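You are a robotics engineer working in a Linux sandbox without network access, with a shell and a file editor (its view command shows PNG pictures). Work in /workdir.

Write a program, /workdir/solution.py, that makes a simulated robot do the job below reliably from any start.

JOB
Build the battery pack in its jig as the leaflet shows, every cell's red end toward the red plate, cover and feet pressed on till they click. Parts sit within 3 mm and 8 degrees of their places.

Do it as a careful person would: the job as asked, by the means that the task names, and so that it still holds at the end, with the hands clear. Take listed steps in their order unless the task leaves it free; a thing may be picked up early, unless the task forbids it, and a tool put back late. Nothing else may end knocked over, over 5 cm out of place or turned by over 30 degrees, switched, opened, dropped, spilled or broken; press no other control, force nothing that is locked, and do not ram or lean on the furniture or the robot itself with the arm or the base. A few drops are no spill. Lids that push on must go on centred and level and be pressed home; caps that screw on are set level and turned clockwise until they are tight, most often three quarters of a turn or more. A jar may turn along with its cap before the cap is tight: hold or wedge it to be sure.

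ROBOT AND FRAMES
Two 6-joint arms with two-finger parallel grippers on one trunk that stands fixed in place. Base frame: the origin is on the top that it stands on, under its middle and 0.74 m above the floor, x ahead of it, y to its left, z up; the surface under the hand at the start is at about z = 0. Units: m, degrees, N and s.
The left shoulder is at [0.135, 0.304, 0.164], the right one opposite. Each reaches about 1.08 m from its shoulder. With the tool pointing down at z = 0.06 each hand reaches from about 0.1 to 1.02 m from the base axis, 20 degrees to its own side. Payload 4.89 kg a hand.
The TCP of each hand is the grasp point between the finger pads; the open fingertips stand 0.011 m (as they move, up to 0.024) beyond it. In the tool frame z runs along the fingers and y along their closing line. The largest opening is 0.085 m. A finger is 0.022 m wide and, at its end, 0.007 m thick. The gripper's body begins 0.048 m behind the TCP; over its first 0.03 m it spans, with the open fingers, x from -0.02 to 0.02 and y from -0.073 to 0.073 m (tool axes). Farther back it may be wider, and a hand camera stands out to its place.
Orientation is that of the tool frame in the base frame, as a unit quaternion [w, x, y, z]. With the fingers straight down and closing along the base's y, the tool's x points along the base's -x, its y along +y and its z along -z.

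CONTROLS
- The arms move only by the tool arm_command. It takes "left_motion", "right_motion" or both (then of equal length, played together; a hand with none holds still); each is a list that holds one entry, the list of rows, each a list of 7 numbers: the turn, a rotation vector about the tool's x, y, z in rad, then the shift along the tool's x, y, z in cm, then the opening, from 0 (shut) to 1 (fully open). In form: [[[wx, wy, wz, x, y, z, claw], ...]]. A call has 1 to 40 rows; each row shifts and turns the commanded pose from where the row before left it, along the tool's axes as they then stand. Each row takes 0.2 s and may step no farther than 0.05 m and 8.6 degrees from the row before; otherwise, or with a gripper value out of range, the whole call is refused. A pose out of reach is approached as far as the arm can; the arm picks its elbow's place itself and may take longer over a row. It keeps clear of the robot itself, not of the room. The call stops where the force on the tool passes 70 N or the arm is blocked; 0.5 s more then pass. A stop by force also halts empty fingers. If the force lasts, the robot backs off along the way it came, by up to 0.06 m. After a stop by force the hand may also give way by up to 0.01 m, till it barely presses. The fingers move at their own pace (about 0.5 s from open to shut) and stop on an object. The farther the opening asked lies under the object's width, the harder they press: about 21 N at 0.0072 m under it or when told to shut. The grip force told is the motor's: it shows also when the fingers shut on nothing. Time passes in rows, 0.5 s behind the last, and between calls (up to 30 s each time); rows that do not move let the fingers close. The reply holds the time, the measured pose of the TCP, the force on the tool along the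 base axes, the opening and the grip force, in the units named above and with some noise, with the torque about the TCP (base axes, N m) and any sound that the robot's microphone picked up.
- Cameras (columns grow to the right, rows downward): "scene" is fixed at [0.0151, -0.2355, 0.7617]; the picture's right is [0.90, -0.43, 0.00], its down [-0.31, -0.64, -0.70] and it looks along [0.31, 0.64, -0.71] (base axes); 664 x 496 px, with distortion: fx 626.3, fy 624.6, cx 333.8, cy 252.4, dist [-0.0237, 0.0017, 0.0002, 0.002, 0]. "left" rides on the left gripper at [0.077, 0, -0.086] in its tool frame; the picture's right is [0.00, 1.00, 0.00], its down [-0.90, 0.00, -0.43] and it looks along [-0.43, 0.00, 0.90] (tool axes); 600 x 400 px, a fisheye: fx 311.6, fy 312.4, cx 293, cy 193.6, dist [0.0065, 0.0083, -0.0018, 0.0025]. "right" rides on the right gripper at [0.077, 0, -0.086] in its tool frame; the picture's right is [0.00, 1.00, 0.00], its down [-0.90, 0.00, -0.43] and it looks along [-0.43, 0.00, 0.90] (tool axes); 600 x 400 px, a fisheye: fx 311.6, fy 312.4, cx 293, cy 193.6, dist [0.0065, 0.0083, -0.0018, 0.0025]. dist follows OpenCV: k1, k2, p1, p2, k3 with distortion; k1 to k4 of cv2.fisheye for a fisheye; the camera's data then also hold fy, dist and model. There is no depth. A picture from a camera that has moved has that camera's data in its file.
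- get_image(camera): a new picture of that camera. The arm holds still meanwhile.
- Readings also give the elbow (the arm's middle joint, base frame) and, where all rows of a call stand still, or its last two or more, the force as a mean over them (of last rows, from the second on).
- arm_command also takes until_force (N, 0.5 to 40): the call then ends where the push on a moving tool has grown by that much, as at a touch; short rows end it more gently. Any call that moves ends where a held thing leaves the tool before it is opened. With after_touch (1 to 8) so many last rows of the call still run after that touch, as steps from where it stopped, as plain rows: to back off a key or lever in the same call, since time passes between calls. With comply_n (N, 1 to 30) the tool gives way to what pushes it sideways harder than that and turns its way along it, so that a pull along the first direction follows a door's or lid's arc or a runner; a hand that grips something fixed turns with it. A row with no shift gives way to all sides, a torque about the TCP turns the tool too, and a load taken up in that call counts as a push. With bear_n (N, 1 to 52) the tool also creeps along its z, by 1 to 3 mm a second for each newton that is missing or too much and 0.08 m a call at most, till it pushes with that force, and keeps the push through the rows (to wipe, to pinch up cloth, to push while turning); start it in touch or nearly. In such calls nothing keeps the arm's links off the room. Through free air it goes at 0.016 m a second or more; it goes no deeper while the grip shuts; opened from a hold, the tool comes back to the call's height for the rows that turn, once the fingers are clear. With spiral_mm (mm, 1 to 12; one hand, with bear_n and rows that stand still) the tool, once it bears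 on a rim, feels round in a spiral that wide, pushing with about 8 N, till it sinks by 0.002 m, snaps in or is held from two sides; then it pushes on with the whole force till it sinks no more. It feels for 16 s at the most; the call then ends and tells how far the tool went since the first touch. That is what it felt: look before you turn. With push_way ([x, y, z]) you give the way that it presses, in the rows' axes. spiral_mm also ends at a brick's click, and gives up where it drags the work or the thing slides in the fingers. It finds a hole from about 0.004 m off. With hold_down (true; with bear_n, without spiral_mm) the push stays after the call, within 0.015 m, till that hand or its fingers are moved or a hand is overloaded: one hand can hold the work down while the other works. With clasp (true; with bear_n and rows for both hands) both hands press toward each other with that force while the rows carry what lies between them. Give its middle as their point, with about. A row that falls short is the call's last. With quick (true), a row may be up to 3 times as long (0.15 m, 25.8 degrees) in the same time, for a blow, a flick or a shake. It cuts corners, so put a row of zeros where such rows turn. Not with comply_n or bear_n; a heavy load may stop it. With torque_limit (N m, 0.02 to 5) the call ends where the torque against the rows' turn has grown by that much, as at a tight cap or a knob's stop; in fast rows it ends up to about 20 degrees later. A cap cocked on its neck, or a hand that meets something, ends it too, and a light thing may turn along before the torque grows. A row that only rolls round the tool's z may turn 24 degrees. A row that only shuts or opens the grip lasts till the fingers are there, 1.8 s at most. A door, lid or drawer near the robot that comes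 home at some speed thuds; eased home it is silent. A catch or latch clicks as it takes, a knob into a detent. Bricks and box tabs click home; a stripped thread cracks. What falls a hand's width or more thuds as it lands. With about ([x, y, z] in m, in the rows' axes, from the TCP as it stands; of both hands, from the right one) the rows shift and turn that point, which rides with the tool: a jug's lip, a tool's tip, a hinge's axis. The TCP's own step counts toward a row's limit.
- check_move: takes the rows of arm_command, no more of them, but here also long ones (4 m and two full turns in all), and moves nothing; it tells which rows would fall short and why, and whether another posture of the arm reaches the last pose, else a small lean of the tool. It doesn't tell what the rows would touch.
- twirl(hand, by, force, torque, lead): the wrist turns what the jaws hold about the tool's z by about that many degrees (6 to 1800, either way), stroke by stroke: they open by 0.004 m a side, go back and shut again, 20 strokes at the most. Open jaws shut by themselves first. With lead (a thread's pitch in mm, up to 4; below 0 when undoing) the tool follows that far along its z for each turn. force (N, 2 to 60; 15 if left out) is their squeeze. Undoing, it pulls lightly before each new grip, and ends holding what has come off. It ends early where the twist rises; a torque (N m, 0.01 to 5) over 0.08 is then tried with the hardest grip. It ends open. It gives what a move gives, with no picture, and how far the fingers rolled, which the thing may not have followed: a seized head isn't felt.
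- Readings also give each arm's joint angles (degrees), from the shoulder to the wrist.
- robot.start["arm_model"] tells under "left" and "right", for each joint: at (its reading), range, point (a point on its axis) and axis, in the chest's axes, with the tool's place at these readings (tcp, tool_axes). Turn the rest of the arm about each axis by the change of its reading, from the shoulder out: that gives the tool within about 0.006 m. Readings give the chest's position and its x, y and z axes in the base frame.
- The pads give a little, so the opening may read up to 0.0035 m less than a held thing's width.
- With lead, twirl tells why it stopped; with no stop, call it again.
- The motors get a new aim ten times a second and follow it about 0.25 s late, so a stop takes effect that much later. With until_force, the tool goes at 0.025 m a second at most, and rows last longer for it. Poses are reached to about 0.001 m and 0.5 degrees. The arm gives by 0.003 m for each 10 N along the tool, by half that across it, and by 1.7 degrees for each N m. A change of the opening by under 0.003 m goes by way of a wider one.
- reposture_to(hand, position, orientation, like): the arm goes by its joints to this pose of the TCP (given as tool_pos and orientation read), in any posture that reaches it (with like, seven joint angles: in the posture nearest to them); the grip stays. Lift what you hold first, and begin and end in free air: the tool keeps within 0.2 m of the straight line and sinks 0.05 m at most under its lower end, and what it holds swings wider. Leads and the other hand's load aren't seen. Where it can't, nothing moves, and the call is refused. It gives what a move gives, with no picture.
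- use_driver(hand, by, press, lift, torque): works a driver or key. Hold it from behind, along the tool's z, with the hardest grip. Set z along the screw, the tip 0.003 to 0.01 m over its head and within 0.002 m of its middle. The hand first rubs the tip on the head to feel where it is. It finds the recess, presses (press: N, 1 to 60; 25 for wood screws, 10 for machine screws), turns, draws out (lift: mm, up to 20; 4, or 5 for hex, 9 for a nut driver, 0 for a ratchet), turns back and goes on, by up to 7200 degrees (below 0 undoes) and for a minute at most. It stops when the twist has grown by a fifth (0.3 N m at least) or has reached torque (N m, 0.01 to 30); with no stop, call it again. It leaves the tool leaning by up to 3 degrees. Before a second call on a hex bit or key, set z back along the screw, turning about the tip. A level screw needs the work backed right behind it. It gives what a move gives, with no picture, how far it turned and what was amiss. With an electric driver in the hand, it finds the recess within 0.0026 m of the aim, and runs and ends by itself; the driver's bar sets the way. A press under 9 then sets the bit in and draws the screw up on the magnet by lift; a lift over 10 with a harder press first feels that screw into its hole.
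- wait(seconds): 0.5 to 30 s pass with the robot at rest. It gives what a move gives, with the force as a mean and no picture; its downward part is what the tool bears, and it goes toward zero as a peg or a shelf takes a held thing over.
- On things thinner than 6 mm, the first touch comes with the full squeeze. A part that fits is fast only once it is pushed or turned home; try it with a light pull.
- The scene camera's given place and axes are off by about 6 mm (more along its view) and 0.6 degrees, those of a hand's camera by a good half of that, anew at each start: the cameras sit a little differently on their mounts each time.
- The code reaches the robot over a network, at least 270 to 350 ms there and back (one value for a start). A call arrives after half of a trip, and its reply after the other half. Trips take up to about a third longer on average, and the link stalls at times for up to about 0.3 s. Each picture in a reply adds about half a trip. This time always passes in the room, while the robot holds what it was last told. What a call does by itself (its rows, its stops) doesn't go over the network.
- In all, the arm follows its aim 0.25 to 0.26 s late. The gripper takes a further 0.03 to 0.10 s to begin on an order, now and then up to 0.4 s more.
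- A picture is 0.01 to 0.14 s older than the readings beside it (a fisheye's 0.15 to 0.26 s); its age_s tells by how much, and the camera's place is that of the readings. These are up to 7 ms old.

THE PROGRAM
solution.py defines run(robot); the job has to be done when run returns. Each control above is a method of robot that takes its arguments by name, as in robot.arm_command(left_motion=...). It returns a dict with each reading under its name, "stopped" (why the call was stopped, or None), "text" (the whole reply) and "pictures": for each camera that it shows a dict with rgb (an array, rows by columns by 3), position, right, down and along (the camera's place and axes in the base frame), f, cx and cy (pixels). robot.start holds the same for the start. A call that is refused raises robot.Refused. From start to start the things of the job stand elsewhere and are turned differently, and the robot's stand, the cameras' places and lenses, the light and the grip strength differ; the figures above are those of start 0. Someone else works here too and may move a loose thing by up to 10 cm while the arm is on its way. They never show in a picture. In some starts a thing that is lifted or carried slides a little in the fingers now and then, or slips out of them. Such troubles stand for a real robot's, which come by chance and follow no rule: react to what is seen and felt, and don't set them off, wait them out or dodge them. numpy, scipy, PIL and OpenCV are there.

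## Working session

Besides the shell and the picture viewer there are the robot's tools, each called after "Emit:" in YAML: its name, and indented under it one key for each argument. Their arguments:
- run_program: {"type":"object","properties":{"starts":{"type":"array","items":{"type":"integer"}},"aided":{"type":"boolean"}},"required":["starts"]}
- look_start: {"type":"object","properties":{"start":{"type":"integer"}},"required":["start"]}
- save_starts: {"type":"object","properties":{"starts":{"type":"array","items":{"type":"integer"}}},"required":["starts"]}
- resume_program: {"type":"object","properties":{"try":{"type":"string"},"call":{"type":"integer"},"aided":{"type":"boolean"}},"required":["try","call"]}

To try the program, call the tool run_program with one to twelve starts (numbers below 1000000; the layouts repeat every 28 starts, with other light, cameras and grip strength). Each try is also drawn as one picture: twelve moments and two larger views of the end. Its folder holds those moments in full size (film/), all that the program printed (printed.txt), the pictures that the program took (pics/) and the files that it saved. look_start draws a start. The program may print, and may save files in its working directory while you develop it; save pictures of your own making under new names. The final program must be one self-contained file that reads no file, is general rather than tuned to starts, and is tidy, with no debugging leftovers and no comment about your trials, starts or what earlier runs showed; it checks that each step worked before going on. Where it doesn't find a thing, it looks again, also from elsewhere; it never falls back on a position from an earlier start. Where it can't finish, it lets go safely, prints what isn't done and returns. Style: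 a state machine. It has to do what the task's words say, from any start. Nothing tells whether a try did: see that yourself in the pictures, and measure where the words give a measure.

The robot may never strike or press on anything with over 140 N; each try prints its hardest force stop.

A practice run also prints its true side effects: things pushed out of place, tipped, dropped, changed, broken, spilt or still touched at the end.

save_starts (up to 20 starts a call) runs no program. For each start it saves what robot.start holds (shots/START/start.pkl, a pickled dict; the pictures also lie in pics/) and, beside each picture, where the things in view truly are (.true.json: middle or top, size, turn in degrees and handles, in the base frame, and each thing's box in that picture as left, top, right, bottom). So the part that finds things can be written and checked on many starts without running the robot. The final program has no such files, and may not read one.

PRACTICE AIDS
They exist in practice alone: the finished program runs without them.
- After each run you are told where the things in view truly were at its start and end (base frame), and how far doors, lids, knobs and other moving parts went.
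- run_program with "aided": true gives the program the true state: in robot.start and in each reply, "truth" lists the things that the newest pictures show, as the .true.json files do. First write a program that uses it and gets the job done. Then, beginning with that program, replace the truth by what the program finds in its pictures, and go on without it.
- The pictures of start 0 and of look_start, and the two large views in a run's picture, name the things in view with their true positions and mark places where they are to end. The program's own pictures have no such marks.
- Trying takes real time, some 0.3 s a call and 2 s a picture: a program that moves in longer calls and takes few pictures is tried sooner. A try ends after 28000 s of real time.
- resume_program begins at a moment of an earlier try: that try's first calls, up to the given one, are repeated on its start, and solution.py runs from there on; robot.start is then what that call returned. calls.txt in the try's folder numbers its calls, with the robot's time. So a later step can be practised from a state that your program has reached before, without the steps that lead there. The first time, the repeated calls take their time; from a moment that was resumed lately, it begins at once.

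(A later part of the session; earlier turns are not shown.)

```bash
cd /workdir; cat > dev/kin0.py <<'EOF'
import numpy as np, cv2, pickle, os, time, re
from scipy.spatial.transform import Rotation as Rot

UP = np.array([0., 0., 1.])
def rot(axis, deg):
    return Rot.from_rotvec(np.asarray(axis, float) * np.radians(deg)).as_matrix()
def quat_R(q): return Rot.from_quat([q[1], q[2], q[3], q[0]]).as_matrix()
def tool_frame(yaw=0., pitch=0., roll=0.):
    """yaw about base z; pitch>0 swings the fingers toward the yawed +x"""
    return rot(UP, yaw) @ rot([0, 1, 0], -pitch) @ rot([1, 0, 0], roll) @ np.diag([-1., 1., -1.])

class Kin:
    UPPER, FORE, SIDE, WRIST, TOOL = 0.425, 0.392, 0.134, 0.1, 0.242
    def __init__(s, start, hand):
        m = start['arm_model'][hand]
        s.base = np.array(start['chest position']) + m['point'][0]
        s.sign = -1. if hand == 'left' else 1.
        r = np.array(m['range']); s.lo, s.hi = r[[0, 1, 3, 4, 5, 6], 0], r[[0, 1, 3, 4, 5, 6], 1]
    def chain(s, q):
        a = np.radians(q); phi = s.sign * a[0]
        e = np.array([np.cos(phi), np.sin(phi), 0.]); n = s.sign * np.array([-e[1], e[0], 0.])
        d = lambda t: e * np.sin(t) + UP * np.cos(t)
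        u, f, tw = d(a[1]), d(a[1] + a[2]), np.pi / 2 + a[1] + a[2] - a[3]
        w, v = d(tw), d(tw + np.pi / 2)
        z = v * np.sin(a[4]) + n * np.cos(a[4])
        return e, n, u, f, w, z
    def fk(s, q):
        e, n, u, f, w, z = s.chain(q)
        p = s.base + u * s.UPPER + f * s.FORE + n * s.SIDE + w * s.WRIST + z * s.TOOL
        t = s.sign * np.radians(q[5])
        x = -w * np.cos(t) + np.cross(z, -w) * np.sin(t)
        return p, np.column_stack([x, np.cross(z, x), z])
    def ik(s, p, R):
        z = R[:, 2]; W = p - z * s.TOOL - s.base
        r = np.hypot(W[0], W[1])
        if r <= s.SIDE: return None
        phi = np.arctan2(W[1], W[0]) - s.sign * np.arcsin(s.SIDE / r)
        e = np.array([np.cos(phi), np.sin(phi), 0.]); n = s.sign * np.array([-e[1], e[0], 0.])
        tw = np.arctan2(z @ e, z[2]) % (2 * np.pi) - np.pi / 2
        w = e * np.sin(tw) + UP * np.cos(tw)
        X = W - w * s.WRIST; a, b = X @ e, X[2]
        c = (a * a + b * b - s.UPPER ** 2 - s.FORE ** 2) / (2 * s.UPPER * s.FORE)
        if abs(c) > 1: return None
        q3 = np.arccos(c); q2 = np.arctan2(a, b) - np.arctan2(s.FORE * np.sin(q3), s.UPPER + s.FORE * c)
        t = np.arctan2(R[:, 0] @ np.cross(z, -w), R[:, 0] @ -w)
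        return np.degrees([s.sign * phi, q2, q3, np.pi / 2 + q2 + q3 - tw, np.arccos(np.clip(z @ n, -1, 1)), s.sign * t])
    def capsules(s, q):
        e, n, u, f, w, z = s.chain(q); p, R = s.fk(q); B = s.base
        E = B + u * s.UPPER; W1 = E + f * s.FORE; W2 = W1 + n * s.SIDE; W3 = W2 + w * s.WRIST
        T = lambda x, y, k: p + R @ [x, y, k]
        c = [(B - UP * 0.16, B - UP * 0.13, 0.075), (B - UP * 0.1, B + UP * 0.02, 0.06), (B + n * 0.038, B + n * 0.158, 0.06),
             (B + n * 0.138, B + n * 0.138 + u * 0.4, 0.05), (E + n * 0.027, E + n * 0.147, 0.055),
             (E + n * 0.007, W1 + n * 0.007, 0.038), (W1 - n * 0.013, W1 + n * 0.127, 0.04),
             (W2 - w * 0.01, W2 + w * 0.11, 0.04), (W3 - z * 0.02, W3 + z * 0.06, 0.04),
             (T(0, 0, -0.16), T(0, 0, -0.085), 0.042), (T(0.04, 0, -0.1), T(0.08, 0, -0.095), 0.024),
             (T(0, -0.05, -0.04), T(0, 0.05, -0.04), 0.022), (T(0, 0, -0.04), T(0, 0, 0.005), 0.016)]
        return np.array([a for a, _, _ in c]), np.array([b for _, b, _ in c]), np.array([r for _, _, r in c])

def gaps(A, B):
    a0, a1, ra = A; b0, b1, rb = B
    d1 = (a1 - a0)[:, None]; d2 = (b1 - b0)[None]; r = a0[:, None] - b0[None]
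    a = (d1 * d1).sum(-1); e = (d2 * d2).sum(-1); b = (d1 * d2).sum(-1); c = (d1 * r).sum(-1); f = (d2 * r).sum(-1)
    s = np.clip((b * f - c * e) / (a * e - b * b + 1e-12), 0, 1)
    t = np.clip((b * s + f) / e, 0, 1); s = np.clip((b * t - c) / a, 0, 1)
    return np.linalg.norm(r + d1 * s[..., None] - d2 * t[..., None], axis=-1) - ra[:, None] - rb[None]

def rows_between(poses, claw):
    out = []
    for (p0, R0), (p1, R1) in zip(poses, poses[1:]):
        out.append([*map(float, Rot.from_matrix(R0.T @ R1).as_rotvec()), *map(float, R0.T @ (p1 - p0) * 100), float(claw)])
    return out
def line(a, b, step=0.04, turn=8., n=None):
    (p0, R0), (p1, R1) = a, b
    rv = Rot.from_matrix(R0.T @ R1).as_rotvec()
    n = n or int(max(1, np.ceil(np.linalg.norm(p1 - p0) / step), np.ceil(np.degrees(np.linalg.norm(rv)) / turn)))
    return [(p0 + (p1 - p0) * i / n, R0 @ Rot.from_rotvec(rv * i / n).as_matrix()) for i in range(n + 1)]

class Dev:
    def __init__(s, robot):
        s.r = robot; s.last = robot.start; s.n = 0
        s.k = {h: Kin(robot.start, h) for h in ('left', 'right')}
        s.claw = {h: min(1., robot.start[h + '_gripper_width'] / 0.085) for h in s.k}
    def pose(s, h): return np.array(s.last[h + '_tool_pos'], float), quat_R(s.last[h + '_orientation'])
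    def q(s, h): return np.array(s.last[h + '_joint angles'])[[0, 1, 3, 4, 5, 6]]
    def cmd(s, h, rows, **kw):
        for i in range(0, len(rows), 40):
            s.last = r = s.r.arm_command(**{h + '_motion': [rows[i:i + 40]]}, **kw); s.claw[h] = rows[-1][6]
        return r
    def jpath(s, h, q1):
        q0 = s.k[h].ik(*s.pose(h)); n = 1
        while True:
            P = [s.k[h].fk(q0 + (q1 - q0) * i / n) for i in range(n + 1)]
            rows = np.array(rows_between(P, 0))
            if np.linalg.norm(rows[:, :3], axis=1).max() < np.radians(8.4) and np.linalg.norm(rows[:, 3:6], axis=1).max() < 4.8: return P
            n += 1
    def jgo(s, h, q1, claw=None):
        P = s.jpath(h, np.array(q1, float))
        r = s.cmd(h, rows_between(P, s.claw[h] if claw is None else claw)); s.show(h, P[-1], 'jgo'); return r
    def pgo(s, h, p, R, claw=None): return s.jgo(h, s.k[h].ik(np.array(p, float), R), claw)
    def go(s, h, p, R=None, claw=None, step=0.04, still=0, **kw):
        a = s.pose(h); b = (np.array(p, float), a[1] if R is None else R); c = s.claw[h] if claw is None else claw
        r = s.cmd(h, rows_between(line(a, b, step), c) + [[0.] * 6 + [c]] * still, **kw); s.show(h, b); return r
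    def show(s, h, aim, tag='go'):
        p, R = aim; p1, R1 = s.pose(h); r = s.last
        extra = {k: v for k, v in r.items() if k not in s.r.start and k not in ('truth',) and 'allow' not in k}
        print(tag, h[0], p.round(4), 'err', ((p1 - p) * 1000).round(1), np.degrees(Rot.from_matrix(R1 @ R.T).as_rotvec()).round(2), r['stopped'] or '', 'F', r[h + '_contact_force'], 'w', r[h + '_gripper_width'], r[h + '_gripper_force'], 't', r['time'], extra or '')
    def wait(s, t=0.5):
        s.last = s.r.wait(seconds=t); return s.last
    def pic(s, cam, name=None):
        r = s.r.get_image(camera=cam); p = r['pictures'][cam]
        pickle.dump(dict(pic=p, state={k: v for k, v in s.last.items() if k != 'pictures'}, truth=r.get('truth')), open(f'p{s.n:03d}_{name or cam}.pkl', 'wb')); s.n += 1
        return p
EOF
cat > dev/t2.py <<'EOF'
import sys; sys.path.insert(0,'dev')
from kin0 import *
import glob
st=pickle.load(open('shots/0/start.pkl','rb'))
for f in sorted(glob.glob('runs/005_start0/p0*.pkl'))[::3]:
    d=pickle.load(open(f,'rb')); h='left' if 'left' in f else 'right'; s=d['state']; k=Kin(st,h)
    q=np.array(s[h+'_joint angles'])[[0,1,3,4,5,6]]; p=np.array(s[h+'_tool_pos']); R=quat_R(s[h+'_orientation'])
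    p2,R2=k.fk(q); print(h,((p2-p)*1000).round(1),np.degrees(Rot.from_matrix(R2@R.T).as_rotvec()).round(2),(k.ik(p,R)-q).round(2))
k=Kin(st,'left'); print(k.fk(np.array([30,-50,75,25,90,30.])))
EOF
python3 dev/t2.py
```

```text
left [-0.1  0.7 -0.4] [0.01 0.13 0.02] [ 0.07 -0.04  0.04  0.13 -0.02  0.06]
right [ 0.1 -0.2  0.4] [-0.    0.02 -0.05] [ 0.03  0.06 -0.02  0.05  0.01 -0.02]
right [0.  0.7 0.6] [ 0.04 -0.06  0.03] [-0.04 -0.01  0.11  0.03 -0.02 -0.01]
right [0.3 0.2 0. ] [ 0.07 -0.07 -0.09] [ 0.01  0.01 -0.03 -0.12 -0.01 -0.09]
right [0.3 0.2 0.1] [ 0.07 -0.07 -0.09] [ 0.01  0.02 -0.03 -0.11 -0.01 -0.09]
right [-0.9  0.1 -0.3] [0.02 0.07 0.08] [-0.04  0.01 -0.07 -0.02  0.06  0.05]
right [ 0.9 -0.2  0.6] [ 0.06 -0.06 -0.08] [ 0.07  0.06  0.   -0.03 -0.01 -0.01]
right [-0.4  0.3  0.4] [ 0.01  0.   -0.07] [-0.03  0.02  0.03  0.06  0.04 -0.1 ]
right [-0.2 -0.2 -0.3] [-0.03  0.07  0.03] [ 0.   -0.02 -0.02  0.04  0.01  0.03]
(array([-0.05897711,  0.33400386,  0.55055739]), array([[-1.00000000e+00,  2.56088745e-33,  7.54413539e-17],
       [ 0.00000000e+00,  1.00000000e+00, -1.14261102e-16],
       [-2.24125920e-17, -1.14261102e-16, -1.00000000e+00]]))
```

```bash
cd /workdir; cat dev/kin0.py > solution.py; cat >> solution.py <<'EOF'

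def run(robot):
    d = Dev(robot)
    d.pgo('right', [0.38, -0.2, 0.3], tool_frame(0))
    d.jgo('left', [25, -35, 80, 45, 90, 25])
    h = 'right'
    A = np.array([0.3, 0.1, 0.12]); B = np.array([0.33, 0.3, 0.10])
    for i in range(2):
        d.pgo(h, A, tool_frame(90)); d.wait(); d.show(h, (A, tool_frame(90)), 'wait')
        for k in range(2): d.go(h, A, tool_frame(90), still=2)
        d.go(h, B, tool_frame(90), still=2)
        for k in range(2): d.go(h, B, tool_frame(90), still=2)
    for k in range(3):
        d.cmd(h, [[0, 0, 0, 0, 0, 0, 1.]]); d.show(h, (B, tool_frame(90)), 'zero')
    for v in ([0.02, 0, 0], [0.02, 0, 0], [0.02, 0, 0], [0, 0.02, 0], [0, 0.02, 0], [0, 0.02, 0], [0, 0, 0.02], [0, 0, 0.02], [0, 0, 0.02]):
        d.cmd(h, [[0, 0, 0, *v, 1.]]); d.show(h, (B, tool_frame(90)), 'tiny')
    def look(tx, ty, tz, yaw, dist, pitch=0, name=None):
        R = tool_frame(yaw, pitch)
        cam = np.array([0.077, 0, -0.086]); al = np.array([-0.43, 0, 0.903])
        p = np.array([tx, ty, tz]) - R @ (cam + al * dist)
        if d.k[h].ik(p, R) is None: print('no ik'); return
        d.pgo(h, p, R); d.wait(); d.pic(h, name)
    for y in (0.14, 0.22, 0.30):
        look(0.24, y, 0.01, 0, 0.15, -20)
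    look(0.24, 0.22, 0.01, 0, 0.2, -20)
    look(0.24, 0.22, 0.01, 45, 0.2, -10)
    for y in (0.30, 0.26, 0.19, 0.13):
        look(0.24, y, 0.01, 90, 0.145, -20)
    look(0.24, 0.2, 0.01, 135, 0.2, -10)
    for y in (0.14, 0.22, 0.28):
        look(0.24, y, 0.01, 180, 0.15, 0)
    look(0.24, 0.2, 0.01, 180, 0.17, 25)
    look(0.24, 0.2, 0.01, 90, 0.2, 0)
    look(0.24, 0.2, 0.01, 0, 0.2, 0)
    look(0.24, 0.14, 0.01, -60, 0.16, 0)
    look(0.24, 0.14, 0.01, 0, 0.16, 10)
    look(0.24, 0.22, 0.01, 0, 0.16, 10)
    look(0.39, 0.225, 0.015, 0, 0.16, 10)
    look(0.39, 0.225, 0.015, 0, 0.15, -20)
    look(0.39, 0.225, 0.015, 90, 0.17, 0)
    look(0.39, 0.225, 0.015, 170, 0.16, 0)
    look(0.47, 0.2, 0.015, 0, 0.2, -20)
    look(0.47, 0.3, 0.015, 0, 0.15, 0)
    look(0.47, 0.3, 0.015, 90, 0.15, 0)
    look(0.33, 0.42, 0.015, 90, 0.16, 0)
    look(0.25, 0.42, 0.015, 90, 0.16, 0)
    look(0.27, 0.40, 0.015, 180, 0.16, 0)
    look(0.33, 0.38, 0.015, 0, 0.16, 0)
    d.pgo(h, [0.33, 0.2, 0.12], tool_frame(90))
    rng = np.random.default_rng(1); out = []
    def probe(h, via, a, b):
        P = [d.pose(h)] + via + line(a, b, n=30)
        r = robot.check_move(**{h + '_motion': [rows_between(P, 0.3)]})
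        out.append((h, P, r['text'], d.q('left'), d.q('right')))
    for i in range(50):
        R = tool_frame(rng.uniform(-60, 200), rng.uniform(-15, 15), rng.uniform(-10, 10)); z = rng.uniform(0.02, 0.12); t = rng.uniform(-1.3, 0.1)
        u = np.array([np.cos(t), np.sin(t), 0]); c = np.array([0.06, 0.42, z])
        probe(h, [], (c + u * 0.27, R), (c + u * 0.06, R))
    d.pgo(h, [0.38, -0.3, 0.3], tool_frame(0))
    h = 'left'
    d.pgo(h, [0.4, 0.35, 0.15], tool_frame(0))
    for i in range(90):
        R = tool_frame(rng.uniform(-130, 130), rng.uniform(-20, 20), rng.uniform(-20, 20)); z = rng.uniform(0.02, 0.12); t = rng.uniform(-1, 1)
        u = np.array([np.cos(t), np.sin(t), 0]); c = np.array([0.06, 0.42, z])
        probe(h, [], (c + u * 0.36, R), (c + u * 0.15, R))
    pickle.dump(out, open('probes.pkl', 'wb'))
EOF
```

```text
(no output)
```

Emit:
run_program:
  starts: [0]
  aided: true

```text
start 0: the program ran to its end; ended at 213 s after 261 calls; force stops 0; side effects: none; picture: runs/006_start0/film.png
truly, at the start (base frame, m): black contact plate middle [0.273, 0.422, 0.013], turned -6.0 degrees; blue contact plate middle [0.194, 0.43, 0.013], turned -6.0 degrees; yellow contact plate middle [0.313, 0.418, 0.013], turned -6.0 degrees; red contact plate middle [0.233, 0.426, 0.013], turned -6.0 degrees; green protection board middle [0.391, 0.225, 0.016], turned -85.0 degrees; white thermal fuse middle [0.353, 0.414, 0.013], turned -96.0 degrees; teal lithium cell middle [0.324, 0.317, 0.013], turned 5.0 degrees; teal lithium cell middle [0.327, 0.278, 0.013], turned 5.0 degrees; teal lithium cell middle [0.331, 0.239, 0.013], turned -175.0 degrees; teal lithium cell middle [0.334, 0.2, 0.013], turned 5.0 degrees;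 teal lithium cell middle [0.338, 0.161, 0.013], turned -175.0 degrees; teal lithium cell middle [0.341, 0.123, 0.013], turned 5.0 degrees; pack cover middle [0.472, 0.194, 0.009], turned -86.0 degrees; pack foot middle [0.497, 0.338, 0.006], turned -93.0 degrees; pack foot middle [0.395, 0.528, 0.006], turned -101.0 degrees; battery leaflet middle [0.622, 0.255, 0.133], turned -90.0 degrees
truly, at the end (base frame, m): black contact plate middle [0.273, 0.422, 0.013], turned -6.0 degrees; blue contact plate middle [0.194, 0.43, 0.013], turned -6.0 degrees; yellow contact plate middle [0.313, 0.418, 0.013], turned -6.0 degrees; red contact plate middle [0.233, 0.426, 0.013], turned -6.0 degrees; green protection board middle [0.391, 0.225, 0.016], turned -85.0 degrees; white thermal fuse middle [0.353, 0.414, 0.013], turned -96.0 degrees; teal lithium cell middle [0.324, 0.317, 0.013], turned 5.0 degrees; teal lithium cell middle [0.327, 0.278, 0.013], turned 5.0 degrees; teal lithium cell middle [0.331, 0.239, 0.013], turned -175.0 degrees; teal lithium cell middle [0.334, 0.2, 0.013], turned 5.0 degrees; teal lithium cell middle [0.338, 0.161, 0.013], turned -175.0 degrees; teal lithium cell middle [0.341, 0.123, 0.013], turned 5.0 degrees; pack cover middle [0.472, 0.194, 0.009], turned -86.0 degrees; pack foot middle [0.497, 0.338, 0.006], turned -93.0 degrees; pack foot middle [0.395, 0.528, 0.006], turned -101.0 degrees; cell rest middle [0.347, 0.221, 0.005], turned -85.0 degrees
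9 -0.21]  F [0.3, -0.1, -0.2] w 0.0854 0.0 t 114.2 {'the left forearm leant on something, up to 16 N': '', 'hardest press of base, trunk or arm so far': '119 N', 'stops so far': 2}
jgo r [0.39   0.2289 0.0825] err [-0.5 -0.5  1. ] [-0.24  0.08  0.16]  F [0.8, 0.1, -0.7] w 0.0854 0.0 t 119.2 {'hardest press of base, trunk or arm so far': '119 N', 'stops so far': 2}
jgo r [0.3819 0.2264 0.0735] err [-0.7  0.8  0.1] [-0.1   0.12  0.24]  F [-0.4, -0.7, 0.3] w 0.0854 0.1 t 123.8 {'hardest press of base, trunk or arm so far': '119 N', 'stops so far': 2}
jgo r [0.4939 0.2    0.107 ] err [ 0.3 -0.9  0.9] [ 0.09  0.15 -0.13]  F [0.3, -0.4, 0.7] w 0.0854 0.2 t 130.6 {'hardest press of base, trunk or arm so far': '119 N', 'stops so far': 2}
jgo r [0.4825 0.3    0.0645] err [-1.   2.4  1.2] [-0.34  0.   -0.46]  F [0.0, -0.1, 0.3] w 0.0854 0.0 t 133.8 {'the left forearm leant on something, up to 8 N': '', 'hardest press of base, trunk or arm so far': '119 N', 'stops so far': 2}
jgo r [0.47   0.3125 0.0645] err [ 0.4 -1.6 -1.5] [0.16 0.   0.4 ]  F [-0.9, 0.1, -0.8] w 0.0854 0.0 t 138.5 {'hardest press of base, trunk or arm so far': '119 N', 'stops so far': 2}
jgo r [0.33   0.4282 0.0735] err [ 2.4 -2.3 -0.6] [0.08 0.08 0.16]  F [0.1, -0.1, 0.5] w 0.0854 0.1 t 142.7 {'the left forearm leant on something, up to 5 N': '', 'hardest press of base, trunk or arm so far': '119 N', 'stops so far': 2}
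jgo r [0.25   0.4282 0.0735] err [-0.7  6.2  1.6] [-0.16 -0.   -0.32]  F [-0.3, 0.6, 0.8] w 0.0854 0.2 t 145.8 {'hardest press of base, trunk or arm so far': '119 N', 'stops so far': 2}
jgo r [0.2618 0.4    0.0735] err [-0.9 -2.6 -1.1] [-0.23 -0.11 -0.11]  F [-0.1, -0.6, -0.2] w 0.0854 0.1 t 151.3 {'hardest press of base, trunk or arm so far': '119 N', 'stops so far': 2}
jgo r [0.3382 0.38   0.0735] err [-0.2 -1.1 -1.7] [0.23 0.11 0.  ]  F [0.2, 0.0, 0.6] w 0.0854 0.1 t 158.3 {'hardest press of base, trunk or arm so far': '119 N', 'stops so far': 2}
jgo r [0.33 0.2  0.12] err [-1.3  1.3  1.1] [ 0.41  0.08 -0.16]  F [0.2, -0.1, -0.5] w 0.0854 0.0 t 163.1 {'hardest press of base, trunk or arm so far': '119 N', 'stops so far': 2}
jgo r [ 0.38 -0.3   0.3 ] err [2.6 1.1 5. ] [-0.23 -0.46 -0.  ]  F [0.2, -1.0, -0.3] w 0.0854 0.1 t 182.3 {'hardest press of base, trunk or arm so far': '119 N', 'stops so far': 2}
jgo l [0.4  0.35 0.15] err [-1.8  1.5  1. ] [-0.34  0.34  0.  ]  F [-0.6, -0.2, 0.9] w 0.0853 0.0 t 185.7 {'hardest press of base, trunk or arm so far': '119 N', 'stops so far': 2}
```

```bash
cd /workdir; cut -c1-330 runs/006_start0/printed.txt | head -52
```

```text
jgo r [ 0.38 -0.2   0.3 ] err [ 0.2 -0.5 -0.2] [ 0.23 -0.11  0.  ]  F [-0.2, 0.3, 0.2] w 0.0854 0.0 t 2.3 
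jgo l [0.1242 0.2423 0.5474] err [ 8.7  1.  -6.4] [ 0.23 -0.8   0.57] stopped in row 7 (left hand): the arm was blocked (forearm on something outside); the commanded pose is now the measured one F [-1.2, -0.2, 0.5] w 0.0853 0.0 t 4.7 {'the left forearm leant on something, up to 126 N': '', 'hardest press of base, trunk or arm so
jgo r [0.3  0.1  0.12] err [ 1.3 -0.3  1.4] [0.08 0.08 0.  ]  F [0.5, 0.5, -0.1] w 0.0854 0.0 t 8.0 {'the left forearm leant on something, up to 67 N': '', 'hardest press of base, trunk or arm so far': '119 N', 'stops so far': 1}
wait r [0.3  0.1  0.12] err [ 1.4 -0.8  1.5] [0.08 0.08 0.  ]  F [-0.2, 0.0, -0.4] w 0.0854 0.0 t 9.2 {'left_mean force': [-0.22, -0.22, 0.48], 'right_mean force': [-0.11, 0.14, -0.24], 'the left forearm leant on something, up to 48 N': '', 'hardest press of base, trunk or arm so far': '119 N', 'stops so far': 1}
go r [0.3  0.1  0.12] err [ 0.1 -0.2 -0.9] [0.08 0.08 0.  ]  F [-0.4, -0.4, 0.7] w 0.0854 0.0 t 10.7 {'left_mean force': [-0.09, 0.05, -0.17], 'right_mean force': [0.21, -0.02, 0.13], 'the left forearm leant on something, up to 45 N': '', 'hardest press of base, trunk or arm so far': '119 N', 'stops so far': 1}
go r [0.3  0.1  0.12] err [ 0.1 -0.4  0.2] [-0.08 -0.24  0.  ]  F [0.3, -0.1, 0.1] w 0.0854 0.0 t 12.1 {'left_mean force': [0.23, -0.15, -0.14], 'right_mean force': [0.0, 0.11, 0.14], 'the left forearm leant on something, up to 41 N': '', 'hardest press of base, trunk or arm so far': '119 N', 'stops so far': 1}
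go r [0.33 0.3  0.1 ] err [ -23.9 -157.6   15.2] [-0.32 -0.32 -0.08] stopped in row 3 (left hand): the arm was blocked (forearm on something outside); the commanded pose is now the measured one F [-0.2, -0.6, -0.9] w 0.0854 0.1 t 13.4 {'the left forearm leant on something, up to 74 N': '', 'hardest press of base, trunk or arm so
go r [0.33 0.3  0.1 ] err [ 0.9 -1.2 -3.7] [-0.08 -0.08 -0.16]  F [-0.5, 0.6, -1.6] w 0.0854 0.1 t 15.6 {'left_mean force': [0.17, -0.22, 0.21], 'right_mean force': [0.07, 0.77, 0.11], 'the left forearm leant on something, up to 57 N': '', 'hardest press of base, trunk or arm so far': '119 N', 'stops so far': 2}
go r [0.33 0.3  0.1 ] err [-0.5 -0.7  1.6] [-0.08 -0.08 -0.16]  F [-0.2, 0.3, -0.1] w 0.0854 0.1 t 17.1 {'left_mean force': [0.07, -0.12, -0.2], 'right_mean force': [-0.22, 0.07, 0.02], 'hardest press of base, trunk or arm so far': '119 N', 'stops so far': 2}
jgo r [0.3  0.1  0.12] err [1.5 3.1 2.5] [0.16 0.   0.4 ]  F [0.5, 1.1, 0.1] w 0.0854 0.0 t 18.9 {'hardest press of base, trunk or arm so far': '119 N', 'stops so far': 2}
wait r [0.3  0.1  0.12] err [1.5 3.4 2.2] [-0.08  0.08  0.49]  F [-0.1, -1.3, 0.0] w 0.0854 0.0 t 20.2 {'left_mean force': [0.2, -0.05, 0.05], 'right_mean force': [-0.21, 0.23, -0.31], 'hardest press of base, trunk or arm so far': '119 N', 'stops so far': 2}
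go r [0.3  0.1  0.12] err [-0.6 -0.8 -0.2] [ 0.32 -0.16  0.  ]  F [-0.6, 0.6, 0.3] w 0.0854 0.0 t 21.6 {'left_mean force': [0.16, 0.34, -0.03], 'right_mean force': [-0.02, -0.04, 0.15], 'hardest press of base, trunk or arm so far': '119 N', 'stops so far': 2}
go r [0.3  0.1  0.12] err [ 0.2 -1.1 -0.2] [-0.08  0.08  0.  ]  F [-0.3, 0.7, 0.3] w 0.0854 0.2 t 23.0 {'left_mean force': [-0.11, -0.35, -0.2], 'right_mean force': [0.33, -0.05, -0.03], 'hardest press of base, trunk or arm so far': '119 N', 'stops so far': 2}
go r [0.33 0.3  0.1 ] err [ 0.3 -1.1  0.8] [-0.08  0.08  0.  ]  F [-0.4, 0.5, -0.1] w 0.0854 0.2 t 25.4 {'left_mean force': [-0.11, -0.1, 0.07], 'right_mean force': [-0.1, 0.71, 0.0], 'the left forearm leant on something, up to 23 N': '', 'hardest press of base, trunk or arm so far': '119 N', 'stops so far': 2}
go r [0.33 0.3  0.1 ] err [ 0.9 -0.1  0.8] [-0.08  0.08  0.  ]  F [0.7, 0.7, 0.0] w 0.0854 0.1 t 26.8 {'left_mean force': [-0.35, -0.25, 0.26], 'right_mean force': [0.05, 0.28, -0.21], 'hardest press of base, trunk or arm so far': '119 N', 'stops so far': 2}
go r [0.33 0.3  0.1 ] err [-0.6  0.3 -0.8] [-0.08  0.08  0.  ]  F [-0.5, 0.3, 0.2] w 0.0854 0.1 t 28.2 {'left_mean force': [-0.03, -0.19, -0.31], 'right_mean force': [0.01, 0.35, -0.59], 'hardest press of base, trunk or arm so far': '119 N', 'stops so far': 2}
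zero r [0.33 0.3  0.1 ] err [-0.6  0.3 -0.9] [-0.08  0.08  0.  ]  F [0.3, -0.1, 0.2] w 0.0854 0.1 t 29.2 {'left_mean force': [-0.19, -0.18, 0.06], 'right_mean force': [-0.08, 0.53, 0.46], 'hardest press of base, trunk or arm so far': '119 N', 'stops so far': 2}
zero r [0.33 0.3  0.1 ] err [-0.6  0.3 -0.9] [-0.08  0.08  0.  ]  F [0.5, -0.2, -0.3] w 0.0854 0.1 t 30.3 {'left_mean force': [-0.02, -0.12, -0.14], 'right_mean force': [-0.05, -0.14, 0.13], 'hardest press of base, trunk or arm so far': '119 N', 'stops so far': 2}
zero r [0.33 0.3  0.1 ] err [-0.6  0.3 -0.9] [-0.08  0.08  0.  ]  F [0.1, 0.0, -1.1] w 0.0854 0.1 t 31.3 {'left_mean force': [0.4, 0.03, 0.05], 'right_mean force': [0.01, -0.26, 0.09], 'hardest press of base, trunk or arm so far': '119 N', 'stops so far': 2}
tiny r [0.33 0.3  0.1 ] err [-0.6  0.3 -0.9] [-0.08  0.08  0.  ]  F [-0.9, 0.5, 0.3] w 0.0854 0.1 t 32.3 {'hardest press of base, trunk or arm so far': '119 N', 'stops so far': 2}
tiny r [0.33 0.3  0.1 ] err [-0.6  0.3 -0.9] [-0.08  0.08  0.  ]  F [0.0, -0.4, -0.3] w 0.0854 0.0 t 33.3 {'hardest press of base, trunk or arm so far': '119 N', 'stops so far': 2}
tiny r [0.33 0.3  0.1 ] err [-0.6  0.3 -0.9] [-0.08  0.08  0.  ]  F [0.6, 0.0, 0.2] w 0.0854 0.0 t 34.3 {'hardest press of base, trunk or arm so far': '119 N', 'stops so far': 2}
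tiny r [0.33 0.3  0.1 ] err [-0.6  0.3 -0.9] [-0.08  0.08  0.  ]  F [-0.1, 0.0, -0.2] w 0.0854 0.0 t 35.3 {'hardest press of base, trunk or arm so far': '119 N', 'stops so far': 2}
tiny r [0.33 0.3  0.1 ] err [-0.9 -0.5 -2.2] [-0.08  0.08  0.  ]  F [0.5, 0.9, 0.1] w 0.0854 0.0 t 36.3 {'hardest press of base, trunk or arm so far': '119 N', 'stops so far': 2}
tiny r [0.33 0.3  0.1 ] err [-0.9 -0.5 -2.2] [-0.08  0.08  0.  ]  F [0.3, 0.6, -0.2] w 0.0854 0.1 t 37.4 {'hardest press of base, trunk or arm so far': '119 N', 'stops so far': 2}
tiny r [0.33 0.3  0.1 ] err [-1.  -0.5 -2.2] [-0.08  0.08  0.  ]  F [0.0, -0.1, -0.2] w 0.0854 0.0 t 38.4 {'hardest press of base, trunk or arm so far': '119 N', 'stops so far': 2}
tiny r [0.33 0.3  0.1 ] err [-2.2 -0.1 -3.3] [-0.08  0.08  0.  ]  F [0.0, 0.1, 0.8] w 0.0854 0.0 t 39.4 {'hardest press of base, trunk or arm so far': '119 N', 'stops so far': 2}
tiny r [0.33 0.3  0.1 ] err [-2.1 -0.2 -3.1] [-0.08  0.08  0.  ]  F [-0.3, -0.2, -0.2] w 0.0854 0.1 t 40.4 {'hardest press of base, trunk or arm so far': '119 N', 'stops so far': 2}
jgo r [0.2687 0.14   0.0522] err [-0.1  0.1  0.1] [ 0.11 -0.08 -0.02]  F [0.1, 1.1, 0.6] w 0.0854 0.0 t 43.7 {'hardest press of base, trunk or arm so far': '119 N', 'stops so far': 2}
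jgo r [0.2687 0.22   0.0522] err [ 0.8  0.5 -0.2] [-0.23 -0.08  0.04]  F [-0.7, 0.1, -0.1] w 0.0854 0.1 t 46.7 {'the left forearm leant on something, up to 24 N': '', 'hardest press of base, trunk or arm so far': '119 N', 'stops so far': 2}
jgo r [0.2687 0.3    0.0522] err [-0.9  2.2 -1. ] [-0.23 -0.08  0.04]  F [-0.8, 1.0, -0.6] w 0.0854 0.1 t 49.7 {'the left forearm leant on something, up to 24 N': '', 'hardest press of base, trunk or arm so far': '119 N', 'stops so far': 2}
jgo r [0.2639 0.22   0.102 ] err [-1.3 -0.4  4.3] [-0.13  0.04 -0.09]  F [0.1, 0.1, 0.1] w 0.0854 0.0 t 53.0 {'hardest press of base, trunk or arm so far': '119 N', 'stops so far': 2}
jgo r [0.2453 0.2253 0.1047] err [ 0.8 -0.7 -1.6] [ 0.01  0.06 -0.16]  F [-0.8, 0.2, -0.7] w 0.0854 0.0 t 56.9 {'hardest press of base, trunk or arm so far': '119 N', 'stops so far': 2}
jgo r [0.24   0.3291 0.0472] err [-0.4 -2.8 -0.9] [0.04 0.11 0.15]  F [-0.2, 0.0, -0.2] w 0.0854 0.0 t 60.6 {'the left forearm leant on something, up to 14 N': '', 'hardest press of base, trunk or arm so far': '119 N', 'stops so far': 2}
jgo r [0.24   0.2891 0.0472] err [ 0.1  3.  -1.2] [ 0.13 -0.01 -0.08]  F [0.0, 0.2, 1.3] w 0.0854 0.0 t 63.4 {'hardest press of base, trunk or arm so far': '119 N', 'stops so far': 2}
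jgo r [0.24   0.2191 0.0472] err [0.5 2.1 0.7] [ 0.21  0.07 -0.09]  F [0.7, -0.3, -0.5] w 0.0854 0.1 t 66.4 {'hardest press of base, trunk or arm so far': '119 N', 'stops so far': 2}
jgo r [0.24   0.1591 0.0472] err [-0.2 -2.4  0.7] [ 0.13  0.15 -0.11]  F [0.0, 0.1, 0.1] w 0.0854 0.0 t 69.4 {'hardest press of base, trunk or arm so far': '119 N', 'stops so far': 2}
jgo r [0.2347 0.2053 0.1047] err [-0.2  1.1  1.6] [-0.26 -0.07  0.25]  F [0.5, 0.0, -0.6] w 0.0854 0.0 t 73.2 {'hardest press of base, trunk or arm so far': '119 N', 'stops so far': 2}
jgo r [0.2275 0.14   0.0594] err [ 1.6 -1.1  0.3] [-0. -0.  0.]  F [0.5, 0.5, 0.9] w 0.0854 0.0 t 76.9 {'hardest press of base, trunk or arm so far': '119 N', 'stops so far': 2}
jgo r [0.2275 0.22   0.0594] err [-0.3  0.1 -0.2] [-0.34 -0.11  0.11]  F [0.1, -0.7, -0.2] w 0.0854 0.1 t 79.9 {'the left forearm leant on something, up to 21 N': '', 'hardest press of base, trunk or arm so far': '119 N', 'stops so far': 2}
jgo r [0.2275 0.28   0.0595] err [-1.1 -0.5 -1.7] [-0.23 -0.11  0.11]  F [-0.4, -0.2, -0.1] w 0.0854 0.0 t 82.9 {'the left forearm leant on something, up to 15 N': '', 'hardest press of base, trunk or arm so far': '119 N', 'stops so far': 2}
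jgo r [0.265  0.2    0.0728] err [-1.6  1.5  0.2] [ 0.06 -0.04 -0.25]  F [0.1, -0.5, -0.1] w 0.0854 0.1 t 86.3 {'hardest press of base, trunk or arm so far': '119 N', 'stops so far': 2}
jgo r [0.24   0.191  0.1046] err [ 1.5 -0.6  0.2] [0.24 0.08 0.  ]  F [0.3, 0.2, -0.5] w 0.0854 0.0 t 91.3 {'hardest press of base, trunk or arm so far': '119 N', 'stops so far': 2}
jgo r [0.231  0.2    0.1046] err [ 0.   0.1 -0.7] [-0.23 -0.23 -0.  ]  F [-0.8, -0.1, 0.0] w 0.0854 0.0 t 96.1 {'hardest press of base, trunk or arm so far': '119 N', 'stops so far': 2}
jgo r [0.2441 0.1329 0.0685] err [0.5 1.1 0.1] [ 0.21  0.14 -0.16]  F [0.8, -0.6, 0.0] w 0.0854 0.1 t 100.2 {'hardest press of base, trunk or arm so far': '119 N', 'stops so far': 2}
jgo r [0.2379 0.14   0.069 ] err [-0.9 -1.9  0.7] [-0.11  0.24 -0.01]  F [0.7, 0.5, -0.5] w 0.0854 0.1 t 104.4 {'hardest press of base, trunk or arm so far': '119 N', 'stops so far': 2}
jgo r [0.2379 0.22   0.069 ] err [-1.   1.6 -1.6] [-0.13 -0.1   0.22]  F [-0.2, -0.1, 0.3] w 0.0854 0.0 t 107.4 {'the left forearm leant on something, up to 22 N': '', 'hardest press of base, trunk or arm so far': '119 N', 'stops so far': 2}
jgo r [0.3879 0.225  0.074 ] err [-1.6 -0.9  1. ] [0.09 0.13 0.24]  F [-0.7, 0.2, 0.1] w 0.0854 0.0 t 110.8 {'the left forearm leant on something, up to 8 N': '', 'hardest press of base, trunk or arm so far': '119 N', 'stops so far': 2}
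jgo r [0.4187 0.225  0.0572] err [ 3.1 -1.3 -0.1] [-0.15 -0.19 -0.21]  F [0.3, -0.1, -0.2] w 0.0854 0.0 t 114.2 {'the left forearm leant on something, up to 16 N': '', 'hardest press of base, trunk or arm so far': '119 N', 'stops so far': 2}
jgo r [0.39   0.2289 0.0825] err [-0.5 -0.5  1. ] [-0.24  0.08  0.16]  F [0.8, 0.1, -0.7] w 0.0854 0.0 t 119.2 {'hardest press of base, trunk or arm so far': '119 N', 'stops so far': 2}
jgo r [0.3819 0.2264 0.0735] err [-0.7  0.8  0.1] [-0.1   0.12  0.24]  F [-0.4, -0.7, 0.3] w 0.0854 0.1 t 123.8 {'hardest press of base, trunk or arm so far': '119 N', 'stops so far': 2}
jgo r [0.4939 0.2    0.107 ] err [ 0.3 -0.9  0.9] [ 0.09  0.15 -0.13]  F [0.3, -0.4, 0.7] w 0.0854 0.2 t 130.6 {'hardest press of base, trunk or arm so far': '119 N', 'stops so far': 2}
```

View /workdir/runs/006_start0/film.png

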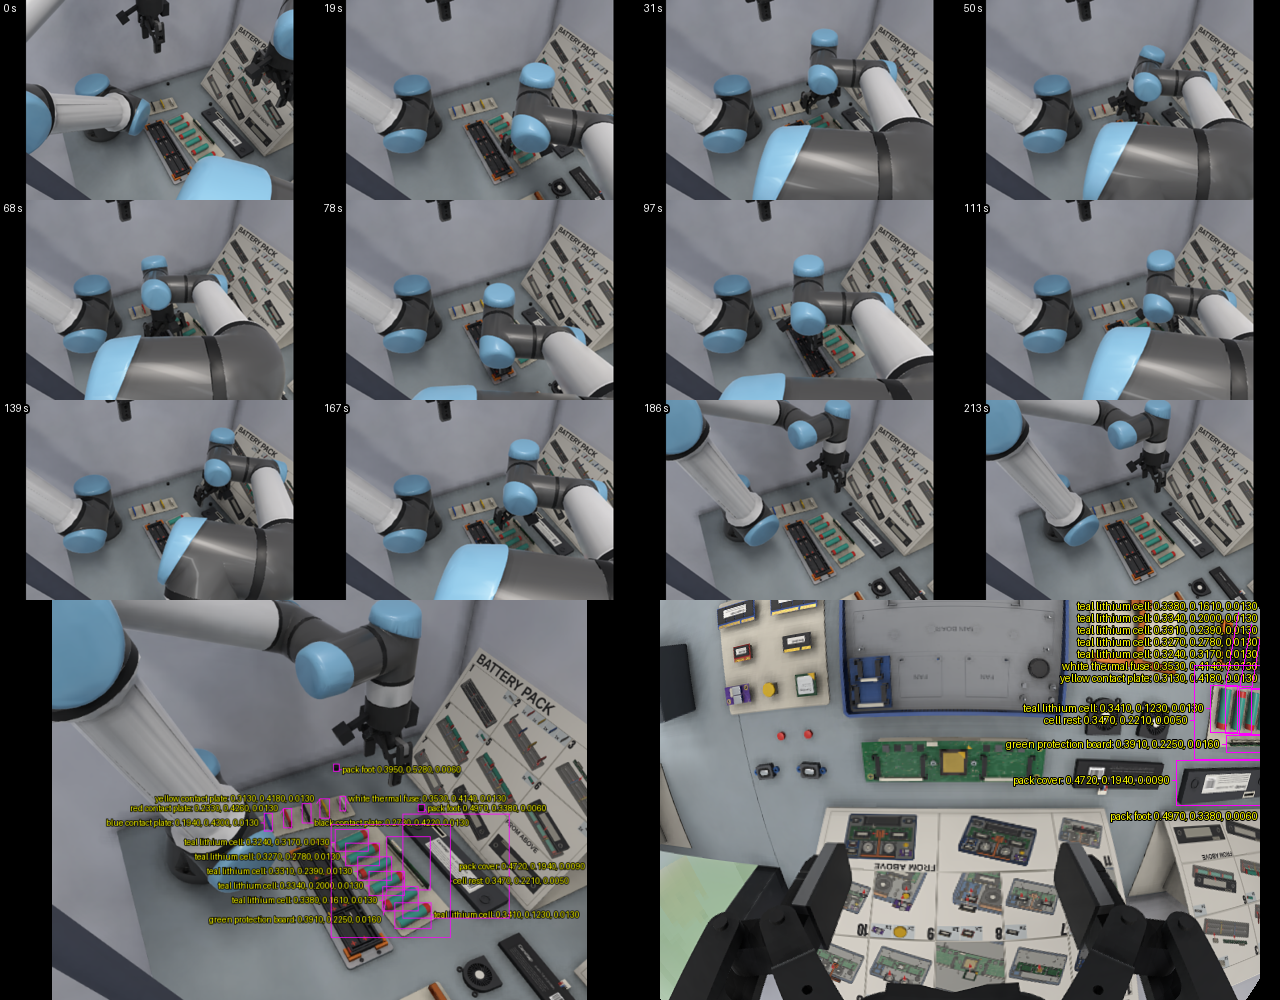

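```bash
cd /workdir; python3 -c "
import cv2,numpy as np,glob,pickle
f=sorted(glob.glob('runs/006_start0/p0*.pkl'))
print(len(f))
ims=[cv2.rotate(pickle.load(open(x,'rb'))['pic']['rgb'][...,::-1].copy(),cv2.ROTATE_180) for x in f]
g=lambda im:(255*(im/255.)**0.6).astype(np.uint8)
ims=[g(i) for i in ims]
for i,im in enumerate(ims): cv2.putText(im,str(i),(5,30),0,1,(0,0,255),2)
cv2.imwrite('view/a.png',np.vstack([np.hstack(ims[i:i+3]) for i in (5,10,13)]))
cv2.imwrite('view/b.png',np.vstack([np.hstack(ims[i:i+3]) for i in (18,21,24,27)]))
"
```

```text
30
```

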